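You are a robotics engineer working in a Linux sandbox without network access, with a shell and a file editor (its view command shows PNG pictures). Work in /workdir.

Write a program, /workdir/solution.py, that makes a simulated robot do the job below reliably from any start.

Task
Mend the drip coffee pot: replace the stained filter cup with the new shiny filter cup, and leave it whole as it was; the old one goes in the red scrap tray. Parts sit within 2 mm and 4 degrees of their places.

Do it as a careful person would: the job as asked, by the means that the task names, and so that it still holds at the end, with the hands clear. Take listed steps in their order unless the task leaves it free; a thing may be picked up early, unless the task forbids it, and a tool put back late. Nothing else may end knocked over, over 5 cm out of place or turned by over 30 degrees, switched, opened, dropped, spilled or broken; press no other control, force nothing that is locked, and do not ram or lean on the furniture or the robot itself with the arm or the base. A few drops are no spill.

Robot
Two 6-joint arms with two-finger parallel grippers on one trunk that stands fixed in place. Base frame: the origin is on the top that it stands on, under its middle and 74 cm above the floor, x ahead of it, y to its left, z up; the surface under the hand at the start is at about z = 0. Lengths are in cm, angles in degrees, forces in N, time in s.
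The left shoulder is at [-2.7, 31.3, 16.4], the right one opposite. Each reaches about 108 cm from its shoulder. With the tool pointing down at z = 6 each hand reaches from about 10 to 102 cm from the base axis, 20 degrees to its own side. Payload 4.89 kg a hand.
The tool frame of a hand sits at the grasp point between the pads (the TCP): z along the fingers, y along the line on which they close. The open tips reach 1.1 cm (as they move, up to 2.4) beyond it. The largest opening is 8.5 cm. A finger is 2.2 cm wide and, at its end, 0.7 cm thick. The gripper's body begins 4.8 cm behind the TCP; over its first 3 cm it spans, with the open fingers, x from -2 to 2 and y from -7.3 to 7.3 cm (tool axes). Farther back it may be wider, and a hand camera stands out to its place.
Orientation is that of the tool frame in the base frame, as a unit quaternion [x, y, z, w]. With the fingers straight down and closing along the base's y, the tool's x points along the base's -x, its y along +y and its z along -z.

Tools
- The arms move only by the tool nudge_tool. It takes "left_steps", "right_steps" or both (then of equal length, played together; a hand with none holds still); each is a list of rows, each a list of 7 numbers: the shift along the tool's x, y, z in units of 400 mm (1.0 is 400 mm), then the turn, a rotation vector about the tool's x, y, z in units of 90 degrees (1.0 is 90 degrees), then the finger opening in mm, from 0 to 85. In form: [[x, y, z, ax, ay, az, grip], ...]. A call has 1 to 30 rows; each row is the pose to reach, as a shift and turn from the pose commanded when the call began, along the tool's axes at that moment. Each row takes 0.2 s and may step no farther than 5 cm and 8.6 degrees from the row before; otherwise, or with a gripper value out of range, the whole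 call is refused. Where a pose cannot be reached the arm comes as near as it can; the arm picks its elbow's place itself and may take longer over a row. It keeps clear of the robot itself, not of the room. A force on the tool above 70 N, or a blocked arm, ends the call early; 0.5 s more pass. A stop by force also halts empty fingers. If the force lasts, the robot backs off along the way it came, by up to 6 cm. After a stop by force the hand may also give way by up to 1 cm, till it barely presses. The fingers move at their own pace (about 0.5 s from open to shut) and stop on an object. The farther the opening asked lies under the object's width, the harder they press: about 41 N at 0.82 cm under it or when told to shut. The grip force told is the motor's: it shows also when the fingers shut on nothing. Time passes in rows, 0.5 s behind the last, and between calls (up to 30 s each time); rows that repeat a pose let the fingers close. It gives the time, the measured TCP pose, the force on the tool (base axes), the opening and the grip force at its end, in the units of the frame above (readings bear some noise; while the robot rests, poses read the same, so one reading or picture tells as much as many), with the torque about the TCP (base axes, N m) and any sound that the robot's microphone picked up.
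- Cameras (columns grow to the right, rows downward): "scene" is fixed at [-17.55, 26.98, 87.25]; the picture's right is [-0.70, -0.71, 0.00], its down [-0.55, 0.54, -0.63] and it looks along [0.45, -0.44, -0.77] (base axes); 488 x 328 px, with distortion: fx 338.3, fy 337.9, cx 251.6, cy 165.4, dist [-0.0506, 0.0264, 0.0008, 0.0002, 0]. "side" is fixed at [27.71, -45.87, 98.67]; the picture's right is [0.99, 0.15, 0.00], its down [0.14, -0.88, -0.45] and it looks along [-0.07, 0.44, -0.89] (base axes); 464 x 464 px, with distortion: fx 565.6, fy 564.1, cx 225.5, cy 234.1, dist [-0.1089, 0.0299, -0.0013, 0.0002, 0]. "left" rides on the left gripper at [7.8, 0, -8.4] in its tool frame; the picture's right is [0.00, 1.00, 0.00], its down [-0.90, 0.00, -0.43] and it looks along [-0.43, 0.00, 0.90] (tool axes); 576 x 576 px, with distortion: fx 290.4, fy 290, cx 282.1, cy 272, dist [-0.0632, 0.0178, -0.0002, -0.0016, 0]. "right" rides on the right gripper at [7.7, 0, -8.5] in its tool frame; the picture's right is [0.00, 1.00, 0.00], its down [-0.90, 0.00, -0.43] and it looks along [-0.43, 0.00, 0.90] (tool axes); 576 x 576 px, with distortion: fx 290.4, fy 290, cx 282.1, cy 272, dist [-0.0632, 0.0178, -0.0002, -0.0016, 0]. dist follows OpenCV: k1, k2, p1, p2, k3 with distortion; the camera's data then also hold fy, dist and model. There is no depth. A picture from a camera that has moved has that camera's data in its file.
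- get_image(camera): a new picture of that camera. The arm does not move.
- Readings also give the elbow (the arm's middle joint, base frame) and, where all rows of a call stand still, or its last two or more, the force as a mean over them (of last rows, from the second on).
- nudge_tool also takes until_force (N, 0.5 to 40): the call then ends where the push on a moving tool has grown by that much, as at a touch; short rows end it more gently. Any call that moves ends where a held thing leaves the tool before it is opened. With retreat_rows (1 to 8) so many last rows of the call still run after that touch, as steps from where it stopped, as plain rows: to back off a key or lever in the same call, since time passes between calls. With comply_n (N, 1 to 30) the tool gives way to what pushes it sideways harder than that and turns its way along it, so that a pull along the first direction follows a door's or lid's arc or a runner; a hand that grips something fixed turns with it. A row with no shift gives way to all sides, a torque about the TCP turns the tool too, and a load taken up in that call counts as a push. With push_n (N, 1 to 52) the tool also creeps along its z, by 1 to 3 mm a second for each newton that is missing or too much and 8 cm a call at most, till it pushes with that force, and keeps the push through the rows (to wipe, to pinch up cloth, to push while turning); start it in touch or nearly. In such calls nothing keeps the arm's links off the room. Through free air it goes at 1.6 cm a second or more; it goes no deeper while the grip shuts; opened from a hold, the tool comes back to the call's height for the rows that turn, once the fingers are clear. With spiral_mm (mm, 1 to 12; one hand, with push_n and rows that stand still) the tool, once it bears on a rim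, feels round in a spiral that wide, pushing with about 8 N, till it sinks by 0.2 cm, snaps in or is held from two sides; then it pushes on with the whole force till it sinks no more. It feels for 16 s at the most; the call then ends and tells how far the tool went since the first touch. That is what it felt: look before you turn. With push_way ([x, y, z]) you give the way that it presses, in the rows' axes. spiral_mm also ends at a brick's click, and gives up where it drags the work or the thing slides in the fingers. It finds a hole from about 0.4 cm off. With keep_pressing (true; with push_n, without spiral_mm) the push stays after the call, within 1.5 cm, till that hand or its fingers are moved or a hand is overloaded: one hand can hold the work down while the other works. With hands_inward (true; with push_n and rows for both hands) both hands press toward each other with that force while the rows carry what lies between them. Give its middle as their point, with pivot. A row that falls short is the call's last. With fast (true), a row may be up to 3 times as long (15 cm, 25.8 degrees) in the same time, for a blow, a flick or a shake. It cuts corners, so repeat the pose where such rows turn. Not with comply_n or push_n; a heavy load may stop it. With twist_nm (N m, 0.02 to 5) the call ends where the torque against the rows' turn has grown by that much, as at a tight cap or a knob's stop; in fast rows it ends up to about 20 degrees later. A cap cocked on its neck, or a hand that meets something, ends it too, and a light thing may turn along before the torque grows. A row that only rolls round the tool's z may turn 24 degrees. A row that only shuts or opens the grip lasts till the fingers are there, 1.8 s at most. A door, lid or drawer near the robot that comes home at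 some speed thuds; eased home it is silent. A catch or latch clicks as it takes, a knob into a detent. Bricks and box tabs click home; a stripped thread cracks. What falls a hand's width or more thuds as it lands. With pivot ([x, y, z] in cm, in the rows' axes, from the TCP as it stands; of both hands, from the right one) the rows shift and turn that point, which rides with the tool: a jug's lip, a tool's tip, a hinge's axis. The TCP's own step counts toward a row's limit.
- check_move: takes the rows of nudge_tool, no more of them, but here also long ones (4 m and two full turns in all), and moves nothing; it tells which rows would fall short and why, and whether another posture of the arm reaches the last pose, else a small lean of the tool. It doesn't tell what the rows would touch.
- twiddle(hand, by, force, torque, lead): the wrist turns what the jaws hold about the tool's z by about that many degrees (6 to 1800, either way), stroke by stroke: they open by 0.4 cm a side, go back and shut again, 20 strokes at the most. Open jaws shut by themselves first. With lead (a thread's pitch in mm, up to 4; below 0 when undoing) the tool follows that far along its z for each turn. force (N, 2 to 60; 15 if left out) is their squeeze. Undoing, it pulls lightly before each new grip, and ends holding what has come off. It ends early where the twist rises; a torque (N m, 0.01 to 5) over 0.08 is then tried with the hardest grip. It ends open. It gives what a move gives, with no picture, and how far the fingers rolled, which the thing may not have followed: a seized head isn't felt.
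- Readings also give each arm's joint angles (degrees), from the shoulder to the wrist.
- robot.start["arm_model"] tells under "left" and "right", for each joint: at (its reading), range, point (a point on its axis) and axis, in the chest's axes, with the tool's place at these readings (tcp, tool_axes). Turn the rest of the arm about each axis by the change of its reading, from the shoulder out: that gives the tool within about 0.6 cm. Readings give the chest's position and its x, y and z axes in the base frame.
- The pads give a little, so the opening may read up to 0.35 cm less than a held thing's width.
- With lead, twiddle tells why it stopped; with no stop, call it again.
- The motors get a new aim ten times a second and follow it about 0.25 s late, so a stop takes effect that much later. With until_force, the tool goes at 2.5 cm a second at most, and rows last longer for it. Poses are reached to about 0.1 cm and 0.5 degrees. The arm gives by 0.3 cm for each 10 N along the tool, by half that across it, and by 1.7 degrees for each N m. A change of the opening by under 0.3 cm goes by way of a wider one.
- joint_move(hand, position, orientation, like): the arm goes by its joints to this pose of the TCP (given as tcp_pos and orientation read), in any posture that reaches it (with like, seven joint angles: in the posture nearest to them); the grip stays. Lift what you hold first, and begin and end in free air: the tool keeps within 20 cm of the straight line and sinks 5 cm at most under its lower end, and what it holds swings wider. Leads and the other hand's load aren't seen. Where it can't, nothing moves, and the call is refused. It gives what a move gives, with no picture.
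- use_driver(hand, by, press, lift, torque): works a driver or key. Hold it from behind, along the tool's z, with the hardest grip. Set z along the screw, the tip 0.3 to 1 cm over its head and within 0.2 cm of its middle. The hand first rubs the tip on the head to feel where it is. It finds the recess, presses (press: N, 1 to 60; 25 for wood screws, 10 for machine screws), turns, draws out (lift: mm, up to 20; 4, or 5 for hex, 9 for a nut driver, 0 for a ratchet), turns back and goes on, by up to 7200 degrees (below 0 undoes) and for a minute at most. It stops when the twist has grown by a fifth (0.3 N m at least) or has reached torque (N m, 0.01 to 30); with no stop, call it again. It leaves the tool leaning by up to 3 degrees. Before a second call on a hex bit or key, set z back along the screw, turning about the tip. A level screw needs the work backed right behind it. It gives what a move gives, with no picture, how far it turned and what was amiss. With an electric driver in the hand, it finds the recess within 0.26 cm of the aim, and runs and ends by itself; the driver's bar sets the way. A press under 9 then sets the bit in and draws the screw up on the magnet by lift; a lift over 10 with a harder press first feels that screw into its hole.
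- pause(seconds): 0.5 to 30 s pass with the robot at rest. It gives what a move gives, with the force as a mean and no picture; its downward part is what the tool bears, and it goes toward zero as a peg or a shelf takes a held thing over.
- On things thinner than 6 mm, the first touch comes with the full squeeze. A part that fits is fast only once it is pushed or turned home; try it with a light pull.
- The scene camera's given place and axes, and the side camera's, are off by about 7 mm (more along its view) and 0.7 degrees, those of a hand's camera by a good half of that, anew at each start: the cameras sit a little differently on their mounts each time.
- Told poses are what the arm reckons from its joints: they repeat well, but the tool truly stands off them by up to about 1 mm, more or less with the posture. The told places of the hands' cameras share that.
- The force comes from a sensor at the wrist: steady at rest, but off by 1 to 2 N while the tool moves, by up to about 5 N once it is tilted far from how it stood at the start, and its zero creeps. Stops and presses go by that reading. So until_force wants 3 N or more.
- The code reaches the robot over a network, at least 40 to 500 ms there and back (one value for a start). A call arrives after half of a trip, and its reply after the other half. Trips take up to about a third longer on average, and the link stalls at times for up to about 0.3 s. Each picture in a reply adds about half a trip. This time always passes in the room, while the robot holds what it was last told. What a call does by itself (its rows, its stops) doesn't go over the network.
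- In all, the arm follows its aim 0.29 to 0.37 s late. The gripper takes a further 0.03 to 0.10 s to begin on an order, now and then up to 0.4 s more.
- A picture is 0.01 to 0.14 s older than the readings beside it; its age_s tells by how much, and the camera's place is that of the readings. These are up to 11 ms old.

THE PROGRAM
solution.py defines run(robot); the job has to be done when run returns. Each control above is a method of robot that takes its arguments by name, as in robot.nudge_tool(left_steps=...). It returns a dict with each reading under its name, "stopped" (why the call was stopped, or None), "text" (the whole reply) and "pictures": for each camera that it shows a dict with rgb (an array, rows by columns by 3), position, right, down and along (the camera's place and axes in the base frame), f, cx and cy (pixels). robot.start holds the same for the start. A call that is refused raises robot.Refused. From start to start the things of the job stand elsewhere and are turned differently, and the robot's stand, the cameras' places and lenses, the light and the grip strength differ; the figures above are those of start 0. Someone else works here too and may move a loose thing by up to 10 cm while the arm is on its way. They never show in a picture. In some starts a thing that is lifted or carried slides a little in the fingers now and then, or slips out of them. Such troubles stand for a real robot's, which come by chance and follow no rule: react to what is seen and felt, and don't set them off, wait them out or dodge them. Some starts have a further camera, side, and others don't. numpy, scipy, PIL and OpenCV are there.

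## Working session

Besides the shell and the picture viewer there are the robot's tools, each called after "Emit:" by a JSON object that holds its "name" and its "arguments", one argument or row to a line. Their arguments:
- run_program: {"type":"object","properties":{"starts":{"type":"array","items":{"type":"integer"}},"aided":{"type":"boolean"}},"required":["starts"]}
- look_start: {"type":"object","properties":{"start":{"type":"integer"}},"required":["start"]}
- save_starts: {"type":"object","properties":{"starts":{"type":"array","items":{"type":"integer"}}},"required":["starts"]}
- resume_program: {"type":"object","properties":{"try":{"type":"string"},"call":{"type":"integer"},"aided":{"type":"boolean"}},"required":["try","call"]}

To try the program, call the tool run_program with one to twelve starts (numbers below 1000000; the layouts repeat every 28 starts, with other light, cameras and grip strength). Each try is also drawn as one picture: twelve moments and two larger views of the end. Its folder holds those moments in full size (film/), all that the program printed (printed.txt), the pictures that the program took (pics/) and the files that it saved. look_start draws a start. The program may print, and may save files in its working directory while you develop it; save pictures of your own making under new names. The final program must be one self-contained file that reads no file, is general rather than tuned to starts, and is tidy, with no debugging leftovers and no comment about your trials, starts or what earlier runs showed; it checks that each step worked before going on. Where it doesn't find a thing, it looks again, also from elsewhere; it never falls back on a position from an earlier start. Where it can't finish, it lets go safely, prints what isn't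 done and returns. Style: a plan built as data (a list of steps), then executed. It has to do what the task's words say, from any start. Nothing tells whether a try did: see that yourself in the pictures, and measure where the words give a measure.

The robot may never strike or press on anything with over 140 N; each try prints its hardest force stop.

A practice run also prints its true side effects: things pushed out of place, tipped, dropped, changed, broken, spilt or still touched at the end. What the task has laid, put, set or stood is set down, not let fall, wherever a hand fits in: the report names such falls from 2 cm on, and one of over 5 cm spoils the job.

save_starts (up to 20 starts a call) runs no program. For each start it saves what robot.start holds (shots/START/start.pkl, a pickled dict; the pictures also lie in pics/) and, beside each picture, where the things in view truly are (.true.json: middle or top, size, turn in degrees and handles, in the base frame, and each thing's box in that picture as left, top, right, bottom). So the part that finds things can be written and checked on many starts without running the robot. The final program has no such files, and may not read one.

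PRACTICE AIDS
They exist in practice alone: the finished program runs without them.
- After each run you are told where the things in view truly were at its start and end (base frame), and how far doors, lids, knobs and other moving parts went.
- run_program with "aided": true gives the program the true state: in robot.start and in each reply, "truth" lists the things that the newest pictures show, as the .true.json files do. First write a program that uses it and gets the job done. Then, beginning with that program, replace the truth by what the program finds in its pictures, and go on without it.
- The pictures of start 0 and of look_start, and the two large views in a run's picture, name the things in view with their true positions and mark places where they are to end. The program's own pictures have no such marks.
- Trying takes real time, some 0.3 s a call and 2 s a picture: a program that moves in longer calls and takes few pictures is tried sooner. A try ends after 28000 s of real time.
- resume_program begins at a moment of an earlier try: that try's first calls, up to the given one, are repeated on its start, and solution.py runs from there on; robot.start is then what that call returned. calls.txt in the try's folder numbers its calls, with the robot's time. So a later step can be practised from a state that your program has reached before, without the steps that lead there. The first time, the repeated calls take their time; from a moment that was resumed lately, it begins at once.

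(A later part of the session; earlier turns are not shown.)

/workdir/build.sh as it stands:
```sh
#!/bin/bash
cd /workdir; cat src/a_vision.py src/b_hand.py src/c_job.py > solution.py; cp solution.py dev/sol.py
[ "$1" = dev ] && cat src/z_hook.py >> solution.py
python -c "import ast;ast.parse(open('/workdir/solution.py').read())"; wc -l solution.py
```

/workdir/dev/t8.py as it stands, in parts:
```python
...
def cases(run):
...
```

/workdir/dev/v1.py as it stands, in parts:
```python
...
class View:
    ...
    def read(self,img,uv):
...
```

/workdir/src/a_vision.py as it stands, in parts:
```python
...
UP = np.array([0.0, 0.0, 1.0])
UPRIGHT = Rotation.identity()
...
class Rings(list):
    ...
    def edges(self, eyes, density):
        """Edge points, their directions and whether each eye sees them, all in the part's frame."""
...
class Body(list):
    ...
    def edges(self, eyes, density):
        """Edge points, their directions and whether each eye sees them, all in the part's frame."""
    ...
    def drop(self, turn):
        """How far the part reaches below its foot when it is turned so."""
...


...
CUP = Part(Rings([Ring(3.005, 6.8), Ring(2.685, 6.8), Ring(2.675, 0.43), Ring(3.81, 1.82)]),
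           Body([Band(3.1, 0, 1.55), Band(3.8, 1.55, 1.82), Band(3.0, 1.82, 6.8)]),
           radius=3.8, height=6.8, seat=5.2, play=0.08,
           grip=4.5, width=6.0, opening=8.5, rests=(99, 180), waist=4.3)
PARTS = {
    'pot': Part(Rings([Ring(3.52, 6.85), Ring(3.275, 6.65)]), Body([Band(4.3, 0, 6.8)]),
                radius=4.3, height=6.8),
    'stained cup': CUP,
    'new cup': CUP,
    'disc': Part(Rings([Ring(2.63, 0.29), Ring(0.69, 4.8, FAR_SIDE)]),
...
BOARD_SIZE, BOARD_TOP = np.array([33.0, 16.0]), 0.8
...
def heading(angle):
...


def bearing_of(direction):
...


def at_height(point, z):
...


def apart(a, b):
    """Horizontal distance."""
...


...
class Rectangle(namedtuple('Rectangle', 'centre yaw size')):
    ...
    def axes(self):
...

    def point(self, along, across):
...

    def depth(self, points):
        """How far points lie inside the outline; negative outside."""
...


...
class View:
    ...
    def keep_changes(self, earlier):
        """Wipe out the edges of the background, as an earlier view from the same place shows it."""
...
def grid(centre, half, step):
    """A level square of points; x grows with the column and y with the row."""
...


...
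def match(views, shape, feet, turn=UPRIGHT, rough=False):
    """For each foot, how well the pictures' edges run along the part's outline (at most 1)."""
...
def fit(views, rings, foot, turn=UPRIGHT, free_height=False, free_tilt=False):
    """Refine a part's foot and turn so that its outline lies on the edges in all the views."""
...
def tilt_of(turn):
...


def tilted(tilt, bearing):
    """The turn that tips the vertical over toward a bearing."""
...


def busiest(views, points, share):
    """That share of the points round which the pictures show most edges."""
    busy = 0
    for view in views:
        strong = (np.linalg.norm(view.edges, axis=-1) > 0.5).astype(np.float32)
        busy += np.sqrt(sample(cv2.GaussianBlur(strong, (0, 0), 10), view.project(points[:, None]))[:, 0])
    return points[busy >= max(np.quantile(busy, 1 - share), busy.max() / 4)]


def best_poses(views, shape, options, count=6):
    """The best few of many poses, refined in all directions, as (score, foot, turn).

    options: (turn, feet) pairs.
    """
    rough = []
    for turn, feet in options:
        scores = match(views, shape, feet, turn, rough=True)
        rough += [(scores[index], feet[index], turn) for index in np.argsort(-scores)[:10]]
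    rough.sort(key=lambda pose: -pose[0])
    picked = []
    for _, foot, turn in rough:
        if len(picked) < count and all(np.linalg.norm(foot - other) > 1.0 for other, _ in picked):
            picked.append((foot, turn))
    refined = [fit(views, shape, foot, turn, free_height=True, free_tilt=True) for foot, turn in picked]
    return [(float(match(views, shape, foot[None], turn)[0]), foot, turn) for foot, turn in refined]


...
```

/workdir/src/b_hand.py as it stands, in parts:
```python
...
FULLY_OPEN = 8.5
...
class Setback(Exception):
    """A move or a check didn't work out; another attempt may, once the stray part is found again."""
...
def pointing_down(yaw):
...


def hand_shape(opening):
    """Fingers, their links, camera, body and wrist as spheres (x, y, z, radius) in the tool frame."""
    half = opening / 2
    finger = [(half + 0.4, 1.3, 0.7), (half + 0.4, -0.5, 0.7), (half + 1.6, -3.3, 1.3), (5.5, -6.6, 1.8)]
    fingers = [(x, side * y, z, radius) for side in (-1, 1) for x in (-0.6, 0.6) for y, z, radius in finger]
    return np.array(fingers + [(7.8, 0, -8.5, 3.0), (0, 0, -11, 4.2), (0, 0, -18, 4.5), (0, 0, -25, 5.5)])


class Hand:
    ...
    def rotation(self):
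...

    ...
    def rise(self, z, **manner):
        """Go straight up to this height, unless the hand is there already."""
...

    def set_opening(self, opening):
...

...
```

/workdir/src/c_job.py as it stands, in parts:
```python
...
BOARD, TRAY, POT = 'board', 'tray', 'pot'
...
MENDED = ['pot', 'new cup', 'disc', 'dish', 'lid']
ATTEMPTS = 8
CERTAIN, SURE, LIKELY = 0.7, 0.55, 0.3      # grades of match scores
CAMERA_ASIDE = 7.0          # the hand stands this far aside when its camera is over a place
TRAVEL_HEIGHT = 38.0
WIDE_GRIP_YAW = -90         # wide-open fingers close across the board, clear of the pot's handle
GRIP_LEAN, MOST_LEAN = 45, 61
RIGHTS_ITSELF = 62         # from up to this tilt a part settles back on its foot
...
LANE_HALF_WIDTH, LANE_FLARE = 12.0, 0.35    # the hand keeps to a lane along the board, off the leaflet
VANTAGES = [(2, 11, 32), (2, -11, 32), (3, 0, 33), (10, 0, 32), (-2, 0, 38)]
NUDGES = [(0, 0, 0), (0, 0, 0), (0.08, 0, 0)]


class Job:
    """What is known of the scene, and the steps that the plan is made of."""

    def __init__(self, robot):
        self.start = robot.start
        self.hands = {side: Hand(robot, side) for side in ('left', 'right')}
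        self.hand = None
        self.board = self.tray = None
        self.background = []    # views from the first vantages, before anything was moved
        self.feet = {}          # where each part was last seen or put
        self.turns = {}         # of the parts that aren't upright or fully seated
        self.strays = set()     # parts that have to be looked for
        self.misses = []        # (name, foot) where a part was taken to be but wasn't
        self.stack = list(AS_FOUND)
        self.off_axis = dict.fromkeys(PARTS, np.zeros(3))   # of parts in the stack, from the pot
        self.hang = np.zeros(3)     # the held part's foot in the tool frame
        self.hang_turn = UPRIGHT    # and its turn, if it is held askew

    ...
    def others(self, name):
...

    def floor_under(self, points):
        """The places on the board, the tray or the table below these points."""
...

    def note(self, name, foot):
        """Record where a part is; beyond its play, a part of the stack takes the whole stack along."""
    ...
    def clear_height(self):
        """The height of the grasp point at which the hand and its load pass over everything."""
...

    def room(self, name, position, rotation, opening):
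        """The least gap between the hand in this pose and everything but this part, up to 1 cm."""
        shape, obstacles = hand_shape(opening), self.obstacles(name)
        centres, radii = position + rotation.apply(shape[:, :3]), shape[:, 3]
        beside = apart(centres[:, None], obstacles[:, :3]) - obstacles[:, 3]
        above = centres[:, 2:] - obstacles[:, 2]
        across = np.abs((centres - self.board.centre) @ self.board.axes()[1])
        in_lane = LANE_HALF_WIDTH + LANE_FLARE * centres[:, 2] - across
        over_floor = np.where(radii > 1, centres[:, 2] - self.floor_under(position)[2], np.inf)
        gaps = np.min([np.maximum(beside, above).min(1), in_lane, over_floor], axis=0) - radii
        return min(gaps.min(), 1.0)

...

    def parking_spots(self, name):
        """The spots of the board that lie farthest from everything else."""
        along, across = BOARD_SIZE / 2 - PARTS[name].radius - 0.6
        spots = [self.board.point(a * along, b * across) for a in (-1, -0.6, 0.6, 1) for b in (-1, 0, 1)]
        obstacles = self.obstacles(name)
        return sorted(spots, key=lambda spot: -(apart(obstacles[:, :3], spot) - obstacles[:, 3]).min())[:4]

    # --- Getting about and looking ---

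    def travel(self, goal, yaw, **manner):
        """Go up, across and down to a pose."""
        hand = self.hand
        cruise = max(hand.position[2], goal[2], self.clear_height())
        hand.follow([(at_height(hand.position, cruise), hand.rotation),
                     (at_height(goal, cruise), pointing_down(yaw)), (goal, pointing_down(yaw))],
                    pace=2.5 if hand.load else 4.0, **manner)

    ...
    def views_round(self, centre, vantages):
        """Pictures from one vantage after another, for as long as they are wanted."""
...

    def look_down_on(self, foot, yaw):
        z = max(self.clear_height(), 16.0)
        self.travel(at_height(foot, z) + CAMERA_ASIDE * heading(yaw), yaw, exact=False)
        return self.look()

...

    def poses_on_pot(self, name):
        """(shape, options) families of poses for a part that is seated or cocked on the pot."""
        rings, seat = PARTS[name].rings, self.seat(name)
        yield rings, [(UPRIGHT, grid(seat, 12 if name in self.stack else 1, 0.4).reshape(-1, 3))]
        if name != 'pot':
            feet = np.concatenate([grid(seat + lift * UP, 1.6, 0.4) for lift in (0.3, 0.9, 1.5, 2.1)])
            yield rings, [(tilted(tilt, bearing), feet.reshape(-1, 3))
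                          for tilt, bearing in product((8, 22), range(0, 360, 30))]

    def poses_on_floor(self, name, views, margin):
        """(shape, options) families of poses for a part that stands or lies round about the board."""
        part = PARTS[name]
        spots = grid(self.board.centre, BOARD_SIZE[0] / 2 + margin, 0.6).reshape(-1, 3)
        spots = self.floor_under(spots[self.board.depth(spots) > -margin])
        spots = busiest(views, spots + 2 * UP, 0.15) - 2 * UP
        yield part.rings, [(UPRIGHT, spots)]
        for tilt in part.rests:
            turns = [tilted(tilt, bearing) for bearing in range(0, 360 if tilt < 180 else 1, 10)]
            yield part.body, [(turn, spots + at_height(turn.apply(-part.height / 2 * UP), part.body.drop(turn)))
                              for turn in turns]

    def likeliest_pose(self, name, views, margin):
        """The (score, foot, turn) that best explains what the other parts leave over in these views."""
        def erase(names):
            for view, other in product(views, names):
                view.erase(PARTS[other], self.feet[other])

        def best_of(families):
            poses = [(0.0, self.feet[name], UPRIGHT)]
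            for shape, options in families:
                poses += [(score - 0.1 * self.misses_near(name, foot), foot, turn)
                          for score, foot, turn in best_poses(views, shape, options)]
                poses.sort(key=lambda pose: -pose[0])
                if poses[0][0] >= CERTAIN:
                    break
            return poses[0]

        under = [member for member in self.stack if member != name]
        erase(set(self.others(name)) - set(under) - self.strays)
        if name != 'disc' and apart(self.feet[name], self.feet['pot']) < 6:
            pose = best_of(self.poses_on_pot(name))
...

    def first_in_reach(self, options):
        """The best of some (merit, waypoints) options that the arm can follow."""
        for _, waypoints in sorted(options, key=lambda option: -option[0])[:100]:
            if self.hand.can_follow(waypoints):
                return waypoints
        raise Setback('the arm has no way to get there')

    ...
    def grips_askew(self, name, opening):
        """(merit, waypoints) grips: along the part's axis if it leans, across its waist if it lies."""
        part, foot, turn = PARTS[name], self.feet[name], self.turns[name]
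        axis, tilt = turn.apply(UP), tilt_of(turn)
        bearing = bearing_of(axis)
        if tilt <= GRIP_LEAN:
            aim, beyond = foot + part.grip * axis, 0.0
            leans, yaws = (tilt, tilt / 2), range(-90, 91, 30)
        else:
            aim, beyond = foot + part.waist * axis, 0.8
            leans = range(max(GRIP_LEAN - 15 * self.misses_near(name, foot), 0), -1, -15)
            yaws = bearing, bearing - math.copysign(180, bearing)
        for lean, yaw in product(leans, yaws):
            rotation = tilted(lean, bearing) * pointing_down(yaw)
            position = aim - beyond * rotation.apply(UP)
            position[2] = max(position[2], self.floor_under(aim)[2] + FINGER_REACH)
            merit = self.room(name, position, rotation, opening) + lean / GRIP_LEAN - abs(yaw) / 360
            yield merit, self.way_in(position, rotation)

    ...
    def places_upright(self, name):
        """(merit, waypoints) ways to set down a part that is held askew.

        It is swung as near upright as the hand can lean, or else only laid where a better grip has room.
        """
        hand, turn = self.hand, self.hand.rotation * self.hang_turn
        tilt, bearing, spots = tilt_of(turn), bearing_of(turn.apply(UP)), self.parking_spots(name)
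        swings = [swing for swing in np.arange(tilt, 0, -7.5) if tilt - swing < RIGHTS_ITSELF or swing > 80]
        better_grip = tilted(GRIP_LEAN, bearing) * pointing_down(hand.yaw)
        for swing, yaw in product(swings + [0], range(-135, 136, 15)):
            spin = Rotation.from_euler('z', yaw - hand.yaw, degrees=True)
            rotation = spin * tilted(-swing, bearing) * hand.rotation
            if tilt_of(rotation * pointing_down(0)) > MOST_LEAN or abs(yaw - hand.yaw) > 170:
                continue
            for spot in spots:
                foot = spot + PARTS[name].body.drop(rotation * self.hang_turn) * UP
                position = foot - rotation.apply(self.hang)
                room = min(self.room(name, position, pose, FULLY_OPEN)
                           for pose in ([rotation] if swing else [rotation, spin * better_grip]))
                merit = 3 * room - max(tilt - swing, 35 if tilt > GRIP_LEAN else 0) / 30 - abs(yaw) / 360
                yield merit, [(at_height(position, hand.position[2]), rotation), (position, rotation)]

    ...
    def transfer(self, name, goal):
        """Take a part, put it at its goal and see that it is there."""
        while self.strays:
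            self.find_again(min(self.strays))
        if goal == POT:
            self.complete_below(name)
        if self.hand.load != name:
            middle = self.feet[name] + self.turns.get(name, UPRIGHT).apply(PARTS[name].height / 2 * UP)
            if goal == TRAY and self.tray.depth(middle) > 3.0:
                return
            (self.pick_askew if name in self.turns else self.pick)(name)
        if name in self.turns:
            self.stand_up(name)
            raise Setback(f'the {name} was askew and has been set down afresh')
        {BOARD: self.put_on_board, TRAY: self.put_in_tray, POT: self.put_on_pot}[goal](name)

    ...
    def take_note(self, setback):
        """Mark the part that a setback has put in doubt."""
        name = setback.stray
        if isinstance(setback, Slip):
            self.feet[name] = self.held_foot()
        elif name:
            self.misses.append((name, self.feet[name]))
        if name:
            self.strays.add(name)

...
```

```bash
cd /workdir && python - <<'E'
def sub(s,a,b,n=1):
    assert s.count(a)==n,(s.count(a),a); return s.replace(a,b)
p='src/a_vision.py'; s=open(p).read()
s=sub(s,'''def best_poses(views, shape, options, count=6):
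    """The best few of many poses, refined in all directions, as (score, foot, turn).

    options: (turn, feet) pairs.
    """''','''def best_poses(views, shape, options, askew, count=6):
    """The best few of many poses, refined, as (score, foot, turn).

    options: (turn, feet) pairs; their height and tilt are refined too if they are askew.
    """''')
s=sub(s,"turn, free_height=True, free_tilt=True) for foot, turn in picked]","turn, free_height=askew, free_tilt=askew) for foot, turn in picked]")
open(p,'w').write(s)
p='src/b_hand.py'; s=open(p).read()
s=sub(s,"(0, 0, -25, 5.5)]","(0, 0, -30, 13.0)]")
open(p,'w').write(s)
p='src/c_job.py'; s=open(p).read()
s=sub(s,"ATTEMPTS = 8\nCERTAIN, SURE, LIKELY = 0.7, 0.55, 0.3 ","ATTEMPTS = 10\nCERTAIN, SURE, FAIR, LIKELY = 0.75, 0.55, 0.42, 0.3 ")
s=sub(s,"# (name, foot) where a part was taken to be but wasn't","# (name, askew, foot) of poses that were taken for true but weren't")
a=s.index("    def room(self"); b=s.index("    # --- Getting about")
s=s[:a]+'''    def off_lane(self, points):
        """How far points lie outside the foot of the lane along the board."""
        return np.abs((points - self.board.centre) @ self.board.axes()[1]) - LANE_HALF_WIDTH

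    def crowding(self, name, position, rotation, opening):
        """How much the hand in this pose lacks of a 1 cm gap to everything but this part."""
        shape, obstacles = hand_shape(opening), self.obstacles(name)
        centres, radii = position + rotation.apply(shape[:, :3]), shape[:, 3]
        beside = apart(centres[:, None], obstacles[:, :3]) - obstacles[:, 3]
        above = centres[:, 2:] - obstacles[:, 2]
        in_lane = LANE_FLARE * centres[:, 2] - self.off_lane(centres)
        over_floor = np.where(radii > 1, centres[:, 2] - self.floor_under(position)[2], np.inf)
        gaps = np.min([np.maximum(beside, above).min(1), in_lane, over_floor], axis=0) - radii
        return np.linalg.norm(np.minimum(gaps - 1, 0))

    def free_yaw(self, name, foot):
        """The yaw that leaves the hand most room round a part standing on the floor here."""
        part = PARTS[name]
        usual = WIDE_GRIP_YAW if part is CUP and self.board.depth(foot) > 0 else 0
        return min(range(-90, 91, 15), key=lambda yaw: (
            self.crowding(name, foot + part.grip * UP, pointing_down(yaw), part.opening) + abs(yaw - usual) / 360))

    def parking_spots(self, name):
        """Free spots for a part: the roomiest of the board first, and last the table beyond its end."""
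        radius, obstacles = PARTS[name].radius, self.obstacles(name)

        def gap(spot):
            return (apart(obstacles[:, :3], spot) - obstacles[:, 3]).min() - radius

        along, across = BOARD_SIZE / 2 - radius - 0.6
        spots = [self.board.point(a * along, b * across) for a in (-1, -0.6, 0.6, 1) for b in (-1, 0, 1)]
        ends = [self.board.point(side * (along + 2 * radius + 2.5), 0) for side in (-1, 1)]
        beyond = self.floor_under(max(ends, key=lambda end: apart(end, self.tray.centre)))
        return [spot for spot in sorted(spots, key=gap, reverse=True)[:4] + [beyond] if gap(spot) > 0.5]

    def in_tray(self, name):
        middle = self.feet[name] + self.turns.get(name, UPRIGHT).apply(PARTS[name].height / 2 * UP)
        return self.hand.load != name and self.tray.depth(middle) > 3.0

'''+s[b:]
s=sub(s,'''        z = max(self.clear_height(), 16.0)
        self.travel(at_height(foot, z) + CAMERA_ASIDE * heading(yaw), yaw, exact=False)
''','''        position = foot + CAMERA_ASIDE * heading(yaw)
        in_lane = min((max(self.off_lane(np.array([foot, position]))) + 5) / LANE_FLARE, TRAVEL_HEIGHT)
        self.travel(at_height(position, max(self.clear_height(), 16.0, in_lane)), yaw, exact=False)
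''')
a=s.index("    def poses_on_pot"); b=s.index("    def first_in_reach")
s=s[:a]+'''    def poses_on_pot(self, name):
        """(shape, options, askew) families of poses for a part that is seated or cocked on the pot."""
        rings, seat = PARTS[name].rings, self.seat(name)
        yield rings, [(UPRIGHT, grid(seat, 12 if name in self.stack else 1, 0.4).reshape(-1, 3))], False
        if name != 'pot':
            feet = np.concatenate([grid(seat + lift * UP, 1.6, 0.4) for lift in (0.3, 0.9, 1.5, 2.1)])
            turns = [tilted(tilt, bearing) for tilt, bearing in product((8, 22), range(0, 360, 30))]
            yield rings, [(turn, feet.reshape(-1, 3)) for turn in turns], True

    def poses_on_floor(self, name, views, area):
        """(shape, options, askew) families of poses for a part that stands, leans or lies in an area."""
        part, spots = PARTS[name], self.floor_under(area.reshape(-1, 3))
        if name != 'stained cup' and self.in_tray('stained cup'):
            spots = spots[self.tray.depth(spots) < -1]
        spots = busiest(views, spots + 2 * UP, 1500) - 2 * UP
        yield part.rings, [(UPRIGHT, spots)], False
        for shape, tilt, step in [(part.rings, 18, 45)] + [(part.body, tilt, 10) for tilt in part.rests]:
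            turns = [tilted(tilt, bearing) for bearing in range(0, 360 if tilt < 180 else 1, step)]
            yield shape, [(turn, spots + at_height(turn.apply(-part.height / 2 * UP), part.body.drop(turn)))
                          for turn in turns], True

    def likeliest_pose(self, name, views, area):
        """The pose that best explains what the other parts leave over in these views."""
        def erase(names):
            for view, other in product(views, names):
                view.erase(PARTS[other], self.feet[other])

        def best_of(families):
            best = Pose(0.0, self.feet[name], UPRIGHT, False)
            for shape, options, askew in families:
                for score, foot, turn in best_poses(views, shape, options, askew):
                    score += UPRIGHT_BONUS * (not askew) - 0.1 * self.misses_near(name, askew, foot)
                    if score > best.score:
                        best = Pose(score, foot, turn, askew)
                if best.score >= CERTAIN:
                    break
            return best

        under = [member for member in self.stack if member != name]
        erase(set(self.others(name)) - set(under) - self.strays)
        if name != 'disc' and apart(self.feet[name], self.feet['pot']) < 6:
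            pose = best_of(self.poses_on_pot(name))
            bare = [match(views, PARTS[member].rings, self.feet[member][None])[0] for member in under]
            if pose.score > max([SURE] + bare) or name == 'pot':
                return pose
        erase(under)
        return best_of(self.poses_on_floor(name, views, area))

    def misses_near(self, name, askew, foot):
        return sum(miss[:2] == (name, askew) and np.linalg.norm(foot - miss[2]) < 1.0 for miss in self.misses)

    def seek(self, name):
        """Look for a part in what has changed round the board, then from close by if there is doubt."""
        self.hand.rise(self.clear_height(), exact=False)
        if not self.hand.load:
            self.hand.set_opening(FULLY_OPEN)
        views = list(self.views_round(self.board.centre, VANTAGES[:3]))
        for view, earlier in zip(views, self.background):
            view.keep_changes(earlier)
        pose = self.likeliest_pose(name, views, grid(self.board.centre, 42, 0.6))
        if pose.score >= CERTAIN and not pose.askew:
            return pose
        if name == 'disc' and pose.score < FAIR and apart(self.feet[name], self.feet['pot']) < 3:
            # Down in the cup it can't be seen; the fingers will feel for it.
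            return Pose(FAIR, self.seat(name), UPRIGHT, False)
        place = pose.foot if pose.score > LIKELY else self.feet[name]
        close = [self.look_down_on(place + shift, 0) for shift in np.outer((-4, 4), self.board.axes()[0])]
        return self.likeliest_pose(name, views + close, grid(place, 6, 0.3))

    def find_again(self, name):
        """Find a part that isn't as it was left: moved, fallen, tipped over or cocked on the pot."""
        score, foot, turn, askew = self.seek(name)
        if score < FAIR:
            raise Setback(f"the {name} can't be found")
        self.strays.discard(name)
        self.turns.pop(name, None)
        self.stack = [member for member in self.stack if member != name]
        if name == 'pot' or foot[2] - PARTS[name].body.drop(turn) > 4:
            self.stack.append(name)
        if askew:
            self.feet[name], self.turns[name] = foot, turn
        else:
            self.note(name, foot if name in self.stack else self.floor_under(foot))

'''+s[b:]
s=sub(s,"NUDGES = ","UPRIGHT_BONUS = 0.12        # a part is taken to be askew only if that fits clearly better\nNUDGES = ")
s=sub(s,"\n\nclass Job:","\nPose = namedtuple('Pose', 'score foot turn askew')\n\n\nclass Job:")
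s=sub(s,"self.misses_near(name, foot), 0)","self.misses_near(name, True, foot), 0)")
s=sub(s,"merit = self.room(name, position, rotation, opening) + lean / GRIP_LEAN - abs(yaw) / 360","merit = lean / GRIP_LEAN - self.crowding(name, position, rotation, opening) / 2 - abs(yaw) / 360")
s=sub(s,'''        tilt, bearing, spots = tilt_of(turn), bearing_of(turn.apply(UP)), self.parking_spots(name)
        swings = [swing for swing in np.arange(tilt, 0, -7.5) if tilt - swing < RIGHTS_ITSELF or swing > 80]
''','''        tilt, bearing = tilt_of(turn), bearing_of(turn.apply(UP))
        spots = [self.tray.centre] if name == 'stained cup' else self.parking_spots(name)
        widest = tilt - 25 if tilt > GRIP_LEAN else tilt
        swings = [swing for swing in np.arange(widest, 0, -6) if tilt - swing < RIGHTS_ITSELF or swing > 80]
''')
s=sub(s,'''                room = min(self.room(name, position, pose, FULLY_OPEN)
                           for pose in ([rotation] if swing else [rotation, spin * better_grip]))
                merit = 3 * room - max(tilt - swing, 35 if tilt > GRIP_LEAN else 0) / 30 - abs(yaw) / 360
''','''                crowding = max(self.crowding(name, position, pose, FULLY_OPEN)
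                               for pose in ([rotation] if swing else [rotation, spin * better_grip]))
                merit = swing / 40 - crowding - abs(yaw) / 360
''')
s=sub(s,'''        if self.hand.load != name:
            middle = self.feet[name] + self.turns.get(name, UPRIGHT).apply(PARTS[name].height / 2 * UP)
            if goal == TRAY and self.tray.depth(middle) > 3.0:
                return
''','''        if goal == TRAY and self.in_tray(name):
            return
        if self.hand.load != name:
''')
s=sub(s,"self.misses.append((name, self.feet[name]))","self.misses.append((name, name in self.turns, self.feet[name]))")
open(p,'w').write(s)
p='src/a_vision.py'; s=open(p).read()
s=sub(s,'''def busiest(views, points, share):
    """That share of the points round which the pictures show most edges."""''','''def busiest(views, points, count):
    """So many of the points, at most, round which the pictures show most edges."""''')
s=sub(s,"    return points[busy >= max(np.quantile(busy, 1 - share), busy.max() / 4)]","    best = np.argsort(-busy)[:count]\n    return points[best[busy[best] >= busy.max() / 4]]")
open(p,'w').write(s)
E
./build.sh dev && cat src/x_drop.py >> solution.py
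cat > dev/t9.py <<'E'
from t8 import *
for run in sys.argv[1:]:
    for k,name,j,V,T in cases(run):
        if T is None or T['centre'][2]<0: continue
        t0=time.time(); p=j.likeliest_pose(name,V,grid(j.board.centre,42,0.6))
        print(run,k,name,'%.2f'%p.score,'err',p.foot+p.turn.apply(UP*PARTS[name].height/2)-T['centre'],'tilt %.0f'%tilt_of(p.turn),'true',T['tilt'],p.askew,'%.0fs'%(time.time()-t0),flush=True)
E
timeout 500 python dev/t9.py 020_start53 020_start59 020_start64
```

```text
1385 solution.py
020_start53 14 dish 0.91 err [-0.1  -0.12  0.  ] tilt 0 true 0 False 0s
020_start53 22 disc 0.42 err [-4.66 11.61 -5.6 ] tilt 0 true 0 False 6s
020_start53 41 disc 1.07 err [-0.1  -0.09 -0.  ] tilt 0 true 0 False 1s
020_start53 58 lid 0.54 err [ 0.29 -1.62  0.15] tilt 0 true 133 False 8s
020_start53 61 lid 0.60 err [-0.1  -0.07 -0.07] tilt 130 true 130 True 6s
020_start53 64 lid 0.99 err [-0.14 -0.11 -0.05] tilt 0 true 0 False 1s
020_start53 67 lid 0.83 err [-0.13 -0.05 -0.05] tilt 0 true 0 False 0s
020_start59 11 lid 0.55 err [ 0.21  0.03 -0.18] tilt 132 true 132 True 6s
020_start59 14 lid 0.79 err [ 0.04 -0.13 -0.07] tilt 128 true 130 True 5s
020_start59 17 lid 0.78 err [ 0.11  0.04 -0.05] tilt 0 true 0 False 0s
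020_start59 20 lid 0.71 err [ 0.32  0.31 -0.21] tilt 13 true 17 True 5s
020_start59 23 lid 0.79 err [ 0.1  -0.07 -0.05] tilt 0 true 0 False 0s
020_start59 28 lid 0.74 err [ 0.12  0.13 -0.05] tilt 0 true 0 False 5s
020_start59 36 dish 0.87 err [ 0.09 -0.03  0.  ] tilt 0 true 0 False 0s
020_start59 58 disc 0.85 err [0.1 0.  0. ] tilt 0 true 0 False 0s
020_start59 69 dish 0.92 err [ 0.08 -0.03 -0.  ] tilt 0 true 0 False 0s
020_start59 80 lid 0.39 err [-16.17  21.76  -3.05] tilt 0 true 91 False 5s
020_start59 83 lid 0.39 err [-16.17  21.76  -3.05] tilt 0 true 91 False 6s
020_start59 86 lid 0.39 err [-16.18  21.75  -3.05] tilt 0 true 91 False 5s
020_start59 89 lid 0.41 err [-16.18  21.74  -3.05] tilt 0 true 91 False 4s
020_start59 92 lid 0.63 err [-0.55  0.13  0.25] tilt 0 true 129 False 3s
020_start59 95 lid 0.74 err [  5.65 -25.46   2.08] tilt 20 true 146 True 3s
020_start64 12 lid 0.72 err [-0.01  0.51 -0.05] tilt 0 true 0 False 2s
020_start64 15 lid 0.65 err [-0.07  0.34  0.11] tilt 8 true 0 True 2s
020_start64 18 lid 0.65 err [-0.05  0.28  0.1 ] tilt 9 true 0 True 2s
020_start64 21 lid 0.63 err [0.   0.31 0.14] tilt 8 true 0 True 2s
020_start64 24 lid 0.61 err [-0.01  0.53 -0.05] tilt 0 true 0 False 2s
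020_start64 27 lid 0.76 err [-0.09  0.06 -0.05] tilt 0 true 0 False 0s
020_start64 30 lid 0.76 err [-0.1   0.52 -0.05] tilt 0 true 0 False 0s
020_start64 38 dish 0.94 err [-0.    0.04  0.  ] tilt 0 true 0 False 0s
020_start64 50 stained cup 0.70 err [-0.06  0.03 -0.16] tilt 93 true 91 True 5s
```

```bash
cd /workdir && python - <<'E'
def sub(s,a,b,n=1):
    assert s.count(a)==n,(s.count(a),a); return s.replace(a,b)
p='src/a_vision.py'; s=open(p).read()
s=sub(s,'''    refined = [fit(views, shape, foot, turn, free_height=askew, free_tilt=askew) for foot, turn in picked]
    return [(float(match(views, shape, foot[None], turn)[0]), foot, turn) for foot, turn in refined]
''','''    poses = []
    for foot, turn in picked:
        feet = grid(foot, 0.75, 0.15).reshape(-1, 3)
        foot = feet[match(views, shape, feet, turn).argmax()]
        foot, turn = fit(views, shape, foot, turn, free_height=askew, free_tilt=askew)
        poses.append((float(match(views, shape, foot[None], turn)[0]), foot, turn))
    return poses
''')
open(p,'w').write(s)
p='src/c_job.py'; s=open(p).read()
s=sub(s,"UPRIGHT_BONUS = 0.12        # a part is taken to be askew only if that fits clearly better","LEAN_DOUBT = 0.1            # a part is taken to lean only if that matches better by this much")
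s=sub(s,'''                    score += UPRIGHT_BONUS * (not askew) - 0.1 * self.misses_near(name, askew, foot)
''','''                    if shape is PARTS[name].rings:
                        score = (2 * score + match(views, PARTS[name].body, foot[None], turn)[0]) / 3
                        score -= LEAN_DOUBT * askew
                    score -= 0.1 * self.misses_near(name, askew, foot)
''')
s=sub(s,"= 0.75, 0.55, 0.42, 0.3","= 0.63, 0.55, 0.42, 0.3")
s=sub(s,"if pose.score > max([SURE] + bare)","if pose.score > max([FAIR] + bare)")
open(p,'w').write(s)
E
./build.sh dev && cat src/x_drop.py >> solution.py; timeout 500 python dev/t9.py 020_start53 020_start59 020_start64
```

```text
1393 solution.py
020_start53 14 dish 0.79 err [-0.1  -0.12  0.  ] tilt 0 true 0 False 0s
020_start53 22 disc 0.27 err [-5.   11.59 -5.6 ] tilt 0 true 0 False 3s
020_start53 41 disc 0.89 err [-0.1  -0.09 -0.  ] tilt 0 true 0 False 0s
020_start53 58 lid 0.56 err [-0.05 -0.16 -0.07] tilt 131 true 133 True 3s
020_start53 61 lid 0.60 err [-0.11 -0.07 -0.07] tilt 130 true 130 True 3s
020_start53 64 lid 0.83 err [-0.14 -0.11 -0.05] tilt 0 true 0 False 1s
020_start53 67 lid 0.72 err [-0.13 -0.05 -0.05] tilt 0 true 0 False 0s
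020_start59 11 lid 0.55 err [ 0.21  0.03 -0.18] tilt 132 true 132 True 3s
020_start59 14 lid 0.79 err [ 0.04 -0.14 -0.07] tilt 128 true 130 True 2s
020_start59 17 lid 0.69 err [ 0.09 -0.05 -0.05] tilt 0 true 0 False 0s
020_start59 20 lid 0.53 err [ 0.79  0.22 -0.95] tilt 0 true 17 False 3s
020_start59 23 lid 0.67 err [ 0.1  -0.08 -0.05] tilt 0 true 0 False 0s
020_start59 28 lid 0.68 err [ 0.06 -0.04 -0.05] tilt 0 true 0 False 0s
020_start59 36 dish 0.74 err [ 0.09 -0.03  0.  ] tilt 0 true 0 False 0s
020_start59 58 disc 0.69 err [0.1 0.  0. ] tilt 0 true 0 False 0s
020_start59 69 dish 0.76 err [ 0.08 -0.03 -0.  ] tilt 0 true 0 False 0s
020_start59 80 lid 0.40 err [-15.5   23.68  -3.73] tilt 137 true 91 True 4s
020_start59 83 lid 0.39 err [-15.93  22.1   -2.39] tilt 126 true 91 True 4s
020_start59 86 lid 0.38 err [-15.97  22.05  -2.4 ] tilt 127 true 91 True 4s
020_start59 89 lid 0.44 err [-16.28  22.01  -2.54] tilt 125 true 91 True 4s
020_start59 92 lid 0.54 err [-0.03 -0.45 -0.22] tilt 134 true 129 True 4s
020_start59 95 lid 0.52 err [  2.96 -33.46  -0.34] tilt 130 true 146 True 3s
020_start64 12 lid 0.69 err [-0.04  0.01 -0.05] tilt 0 true 0 False 0s
020_start64 15 lid 0.63 err [-0.08  0.05 -0.05] tilt 0 true 0 False 2s
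020_start64 18 lid 0.63 err [-0.08 -0.03 -0.05] tilt 0 true 0 False 2s
020_start64 21 lid 0.63 err [-0.01 -0.01 -0.05] tilt 0 true 0 False 2s
020_start64 24 lid 0.64 err [-0.1   0.02 -0.05] tilt 0 true 0 False 0s
020_start64 27 lid 0.64 err [-0.09  0.06 -0.05] tilt 0 true 0 False 0s
020_start64 30 lid 0.64 err [-0.08  0.1  -0.05] tilt 0 true 0 False 0s
020_start64 38 dish 0.81 err [-0.    0.04  0.  ] tilt 0 true 0 False 0s
020_start64 50 stained cup 0.70 err [-0.06  0.03 -0.16] tilt 93 true 91 True 5s
```

```bash
cd /workdir && sed -i 's/= 0.63, 0.55, 0.42, 0.3/= 0.6, 0.55, 0.42, 0.3/' src/c_job.py && sed -i 's/DROP_CHANCE=0.5; DROP_TILTS=.*/DROP_CHANCE=0.45; DROP_TILTS=[0]/' src/x_drop.py && ./build.sh dev && cat src/x_drop.py >> solution.py
```

```text
1393 solution.py
```

Emit:
{"name": "run_program", "arguments": {
  "starts": [59,64,54,55,56,57],
  "aided": true
}}

```text
start 59: the program ran to its end; ended at 670 s after 325 calls; force stops 0; side effects: none; picture: runs/021_start59/film.png
truly, at the start (base frame, cm): drip pot middle [39.3, -3.4, 4.2], turned 90.0 degrees; shiny filter cup middle [36.3, 8.9, 4.2], turned 0.0 degrees; drip pot lid middle [39.3, -3.5, 14.5], turned 90.0 degrees; stained filter cup middle [39.3, -3.5, 9.4], turned 90.0 degrees; scrap top [37.3, -33.1, 0.4], turned 109.0 degrees; red scrap tray middle [37.3, -33.1, 1.4], turned 109.0 degrees; coffee board middle [39.3, -3.5, 0.4], turned 90.0 degrees
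truly, at the end (base frame, cm): drip pot middle [39.3, -3.4, 4.2], turned 90.0 degrees; shiny filter cup middle [39.3, -3.4, 9.4], turned 91.0 degrees; drip pot lid middle [39.4, -3.4, 14.5], turned -84.0 degrees; stained filter cup middle [37.4, -32.8, 3.8], turned 90.0 degrees; scrap top [37.3, -33.1, 0.4], turned 109.0 degrees; coffee board middle [39.3, -3.5, 0.4], turned 90.0 degrees; drip coffee pot leaflet middle [17.2, -1.9, 13.3], turned 89.0 degrees
truly, parts that move: bag clip jaw turns from 0 (shut) to 110 (open) degrees: -0 at the start, -0 to -0 on the way, -0 at the end
DROP lid [38.73 -5.59 21.88] tilt 0 @34
take off the lid: the lid slipped out of the fingers @34
take off the lid: the lid can't be found @47
take off the lid: the lid can't be found @58
take off the lid: the lid was askew and has been set down afresh @84
take off the lid: the fingers didn't close on the lid @106
DROP dish [39.34 -3.59 18.35] tilt 0 @143
take off the spreader dish: the dish slipped out of the fingers @143
DROP dish [45.51 -7.35 18.39] tilt 0 @254
put the spreader dish back: the dish slipped out of the fingers @254
DROP lid [ 35.27 -16.03  21.84] tilt 0 @295
put the lid back: the lid slipped out of the fingers @295
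Done: the pot is whole with the new cup, and the stained cup is in the tray. @325

start 64: the program ran to its end; ended at 453 s after 252 calls; force stops 0; side effects: none; picture: runs/021_start64/film.png
truly, at the start (base frame, cm): drip pot middle [39.3, -3.4, 4.2], turned 90.0 degrees; shiny filter cup middle [36.3, 8.9, 4.2], turned 0.0 degrees; drip pot lid middle [39.3, -3.5, 14.5], turned 90.0 degrees; stained filter cup middle [39.3, -3.5, 9.4], turned 90.0 degrees; scrap top [38.9, -34.6, 0.4], turned 74.0 degrees; red scrap tray middle [38.9, -34.6, 1.4], turned 74.0 degrees; drip coffee pot leaflet middle [17.4, -3.8, 13.3], turned 85.0 degrees; coffee board middle [39.3, -3.5, 0.4], turned 90.0 degrees
truly, at the end (base frame, cm): drip pot middle [39.3, -3.4, 4.2], turned 90.0 degrees; shiny filter cup middle [39.3, -3.6, 9.4], turned 90.0 degrees; drip pot lid middle [39.3, -3.5, 14.5], turned 18.0 degrees; stained filter cup middle [39.0, -34.3, 3.8], turned 86.0 degrees; scrap top [38.9, -34.6, 0.4], turned 74.0 degrees; coffee board middle [39.3, -3.5, 0.4], turned 90.0 degrees; drip coffee pot leaflet middle [19.2, -4.2, 13.3], turned 89.0 degrees
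truly, parts that move: bag clip jaw turns from 0 (shut) to 110 (open) degrees: -0 at the start, -0 to -0 on the way, -0 at the end
DROP lid [ 36.09 -13.61  21.88] tilt 0 @33
take off the lid: the lid slipped out of the fingers @33
DROP new cup [36.22  8.9  14.41] tilt 0 @119
fit the new cup: the new cup slipped out of the fingers @119
DROP disc [44.75  5.27 20.67] tilt 0 @160
put the press disc back: the disc slipped out of the fingers @160
DROP lid [ 37.03 -14.11  21.82] tilt 0 @222
put the lid back: the lid slipped out of the fingers @222
Done: the pot is whole with the new cup, and the stained cup is in the tray. @252

start 54: the program ran to its end; ended at 761 s after 357 calls; force stops 0; side effects: none; picture: runs/021_start54/film.png
truly, at the start (base frame, cm): drip pot middle [15.7, -11.6, 4.2], turned -90.0 degrees; shiny filter cup middle [18.7, -23.9, 4.2], turned -180.0 degrees; drip pot lid middle [15.7, -11.5, 14.5], turned -90.0 degrees; stained filter cup middle [15.7, -11.5, 9.4], turned -90.0 degrees; scrap top [17.7, 15.7, 0.4], turned -95.0 degrees; dial middle [70.0, -14.0, 20.8], turned to 0.0 degrees (shut 0.0, open 355.0); kitchen timer middle [70.0, -14.0, 17.7], turned 0.0 degrees; drip coffee pot leaflet middle [37.8, -4.9, 13.3], turned -93.0 degrees; kitchen scale middle [73.0, -40.0, 16.9], turned 0.0 degrees; kitchen scale tare button middle [78.5, -48.6, 17.9], slid to -0.0 (shut 0.0, open 0.2); empty can middle [84.0, -23.0, 21.9], turned 0.0 degrees; empty can middle [87.0, -10.0, 21.9], turned 0.0 degrees
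truly, at the end (base frame, cm): drip pot middle [15.7, -11.6, 4.2], turned -90.0 degrees; shiny filter cup middle [15.7, -11.4, 9.4], turned -90.0 degrees; coffee press disc middle [25.7, -13.0, 1.5], turned -159.0 degrees; water spreader dish middle [11.7, 1.5, 2.1], turned -88.0 degrees; drip pot lid middle [19.9, 1.2, 3.1], turned -74.0 degrees; stained filter cup middle [17.9, 15.4, 3.8], turned -90.0 degrees; scrap top [17.7, 15.7, 0.4], turned -95.0 degrees; drip coffee pot leaflet middle [37.8, -4.9, 13.3], turned -93.0 degrees; bag clip jaw middle [41.6, 35.0, 0.9], turned to -0.0 degrees (shut 0.0, open 110.0); red scrap tray middle [17.7, 15.7, 1.4], turned -95.0 degrees; bag clip middle [41.7, 34.5, 0.6], turned -170.0 degrees
truly, parts that move: dial turns from 0 (shut) to 355 (open) degrees: 0 at the start, 0 to 0 on the way, 0 at the end; kitchen scale tare button slides from 0 (shut) to 2 (open) mm: -0 at the start, -0 to -0 on the way, -0 at the end; bag clip jaw turns from 0 (shut) to 110 (open) degrees: -0 at the start, -0 to -0 on the way, -0 at the end
DROP lid [ 15.8  -11.43  21.83] tilt 0 @34
take off the lid: the lid slipped out of the fingers @34
take off the lid: the lid was askew and has been set down afresh @62
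DROP dish [12.04  0.51 18.49] tilt 0 @97
take off the spreader dish: the dish slipped out of the fingers @97
DROP disc [ 15.76 -11.41  20.6 ] tilt 0 @133
take out the press disc: the disc slipped out of the fingers @133
take out the press disc: the disc can't be found @146
take out the press disc: the disc can't be found @157
DROP new cup [ 19.29 -22.27  14.31] tilt 0 @210
fit the new cup: the new cup slipped out of the fingers @210
DROP disc [ 20.29 -14.16  20.61] tilt 0 @251
put the press disc back: the disc slipped out of the fingers @251
put the press disc back: the hand met something on the way to the disc @267
put the press disc back: the disc can't be found @279
put the press disc back: the disc can't be found @290
put the press disc back: the disc can't be found @301
put the press disc back: the disc can't be found @312
put the press disc back: the disc can't be found @323
put the press disc back: the disc can't be found @334
put the press disc back: the disc can't be found @345
put the press disc back: the disc can't be found @356
Not done: put the press disc back; put the spreader dish back; put the lid back @357

start 55: the program ran to its end; ended at 574 s after 282 calls; force stops 0; side effects: none; picture: runs/021_start55/film.png
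truly, at the start (base frame, cm): drip pot middle [25.7, -11.6, 4.2], turned -90.0 degrees; shiny filter cup middle [28.7, -23.9, 4.2], turned -180.0 degrees; drip pot lid middle [25.7, -11.5, 14.5], turned -90.0 degrees; stained filter cup middle [25.7, -11.5, 9.4], turned -90.0 degrees; scrap top [30.4, 14.9, 0.4], turned -92.0 degrees; drip coffee pot leaflet middle [47.7, -21.0, 13.3], turned -87.0 degrees; coffee board middle [25.7, -11.5, 0.4], turned -90.0 degrees; red scrap tray middle [30.4, 14.9, 1.4], turned -92.0 degrees; kitchen scale middle [83.0, -40.0, 16.9], turned 0.0 degrees
truly, at the end (base frame, cm): drip pot middle [25.7, -11.6, 4.2], turned -90.0 degrees; shiny filter cup middle [25.7, -11.6, 9.4], turned -90.0 degrees; drip pot lid middle [25.7, -11.6, 14.5], turned -91.0 degrees; stained filter cup middle [30.6, 14.6, 3.8], turned -90.0 degrees; scrap top [30.4, 14.9, 0.4], turned -92.0 degrees; drip coffee pot leaflet middle [47.7, -21.0, 13.3], turned -87.0 degrees; coffee board middle [25.7, -11.5, 0.4], turned -90.0 degrees
truly, parts that move: bag clip jaw turns from 0 (shut) to 110 (open) degrees: -0 at the start, -0 to -0 on the way, -0 at the end; dial turns from 0 (shut) to 355 (open) degrees: 0 at the start, 0 to 0 on the way, 0 at the end
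DROP lid [21.28  0.7  21.83] tilt 0 @35
take off the lid: the lid slipped out of the fingers @35
DROP disc [ 25.74 -11.42  20.61] tilt 0 @87
take out the press disc: the disc slipped out of the fingers @87
DROP dish [ 32.72 -11.45  18.48] tilt 0 @183
put the spreader dish back: the dish slipped out of the fingers @183
put the spreader dish back: the dish is no longer where it was seen @196
put the spreader dish back: the dish is no longer where it was seen @208
put the spreader dish back: the dish was askew and has been set down afresh @234
Done: the pot is whole with the new cup, and the stained cup is in the tray. @282

start 56: the program ran to its end; ended at 572 s after 317 calls; force stops 0; side effects: none; picture: runs/021_start56/film.png
truly, at the start (base frame, cm): drip pot middle [21.8, -11.5, 4.2], turned -92.0 degrees; shiny filter cup middle [24.4, -23.8, 4.2], turned 178.0 degrees; drip pot lid middle [21.8, -11.4, 14.5], turned -92.0 degrees; stained filter cup middle [21.8, -11.4, 9.4], turned -92.0 degrees; scrap top [25.9, 14.2, 0.4], turned -91.0 degrees; drip coffee pot leaflet middle [44.9, -12.4, 13.3], turned -93.0 degrees; dial middle [75.0, -14.0, 20.8], turned to 0.0 degrees (shut 0.0, open 355.0); coffee board middle [21.8, -11.4, 0.4], turned -92.0 degrees; red scrap tray middle [25.9, 14.2, 1.4], turned -91.0 degrees; kitchen timer middle [75.0, -14.0, 17.7], turned 0.0 degrees; kitchen scale middle [78.0, -40.0, 16.9], turned 0.0 degrees
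truly, at the end (base frame, cm): drip pot middle [23.5, -5.1, 4.2], turned -79.0 degrees; shiny filter cup middle [23.5, -5.0, 9.4], turned 74.0 degrees; drip pot lid middle [23.4, -5.0, 14.5], turned -60.0 degrees; stained filter cup middle [26.0, 14.0, 3.8], turned -92.0 degrees; scrap top [25.9, 14.2, 0.4], turned -91.0 degrees; drip coffee pot leaflet middle [45.0, -12.4, 13.3], turned -93.0 degrees; coffee board middle [21.9, -11.4, 0.4], turned -92.0 degrees; red scrap tray middle [25.9, 14.2, 1.4], turned -91.0 degrees
truly, parts that move: dial turns from 0 (shut) to 355 (open) degrees: 0 at the start, 0 to 0 on the way, 0 at the end; bag clip jaw turns from 0 (shut) to 110 (open) degrees: -0 at the start, -0 to -0 on the way, -0 at the end
DROP lid [18.27  1.52 21.84] tilt 0 @35
take off the lid: the lid slipped out of the fingers @35
DROP dish [25.22 -1.46 18.31] tilt 0 @72
take off the spreader dish: the dish slipped out of the fingers @72
DROP new cup [ 27.91 -13.69  14.45] tilt 0 @142
fit the new cup: the new cup slipped out of the fingers @142
fit the new cup: the arm was stopped: stopped in row 8 (left hand): the arm was blocked (forearm on something outside); the commanded pose is now the measured one @166
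fit the new cup: the arm was stopped: stopped in row 7 (left hand): the arm was blocked (forearm on something outside); the commanded pose is now the measured one @170
fit the new cup: the arm was stopped: stopped in row 5 (left hand): the arm was blocked (forearm on something outside); the commanded pose is now the measured one @174
fit the new cup: the arm was stopped: stopped in row 6 (left hand): the arm was blocked (forearm on something outside); the commanded pose is now the measured one @179
fit the new cup: the arm was stopped: stopped in row 3 (left hand): the arm was blocked (forearm on something outside); the commanded pose is now the measured one @184
fit the new cup: the new cup was askew and has been set down afresh @191
fit the new cup: the pot isn't as it was left @208
DROP disc [ 22.31 -15.91  20.64] tilt 0 @238
put the press disc back: the disc slipped out of the fingers @238
Done: the pot is whole with the new cup, and the stained cup is in the tray. @317

start 57: the program ran to its end; ended at 569 s after 295 calls; force stops 0; side effects: none; picture: runs/021_start57/film.png
truly, at the start (base frame, cm): drip pot middle [15.7, -11.6, 4.2], turned -90.0 degrees; shiny filter cup middle [18.7, -23.9, 4.2], turned 180.0 degrees; drip pot lid middle [15.7, -11.5, 14.5], turned -90.0 degrees; stained filter cup middle [15.7, -11.5, 9.4], turned -90.0 degrees; scrap top [15.7, 18.9, 0.4], turned -115.0 degrees; dial middle [70.0, -14.0, 20.8], turned to 0.0 degrees (shut 0.0, open 355.0); kitchen timer middle [70.0, -14.0, 17.7], turned 0.0 degrees; drip coffee pot leaflet middle [38.6, -19.9, 13.3], turned -85.0 degrees; empty can middle [87.0, -10.0, 21.9], turned 0.0 degrees; empty can middle [84.0, -23.0, 21.9], turned 0.0 degrees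; kitchen scale tare button middle [78.5, -48.6, 17.9], slid to -0.0 (shut 0.0, open 0.2); kitchen scale middle [73.0, -40.0, 16.9], turned 0.0 degrees
truly, at the end (base frame, cm): drip pot middle [15.7, -11.6, 4.2], turned -90.0 degrees; shiny filter cup middle [15.7, -11.5, 9.4], turned -101.0 degrees; drip pot lid middle [15.7, -11.5, 14.5], turned -90.0 degrees; stained filter cup middle [15.8, 18.6, 3.8], turned -90.0 degrees; scrap top [15.7, 18.9, 0.4], turned -115.0 degrees; drip coffee pot leaflet middle [38.6, -19.9, 13.3], turned -85.0 degrees; coffee board middle [15.7, -11.5, 0.4], turned -90.0 degrees
truly, parts that move: dial turns from 0 (shut) to 355 (open) degrees: 0 at the start, 0 to 0 on the way, 0 at the end; kitchen scale tare button slides from 0 (shut) to 2 (open) mm: -0 at the start, -0 to -0 on the way, -0 at the end; bag clip jaw turns from 0 (shut) to 110 (open) degrees: -0 at the start, -0 to -0 on the way, -0 at the end
DROP dish [ 15.59 -11.33  18.34] tilt 0 @50
take off the spreader dish: the dish slipped out of the fingers @50
DROP disc [ 10.56 -23.62  20.6 ] tilt 0 @86
take out the press disc: the disc slipped out of the fingers @86
DROP new cup [ 19.74 -20.33  14.42] tilt 0 @141
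fit the new cup: the new cup slipped out of the fingers @141
fit the new cup: the new cup slipped out of the fingers @158
DROP disc [ 19.23 -14.89  20.66] tilt 0 @199
put the press disc back: the disc slipped out of the fingers @199
put the press disc back: the disc was askew and has been set down afresh @226
Done: the pot is whole with the new cup, and the stained cup is in the tray. @295
```

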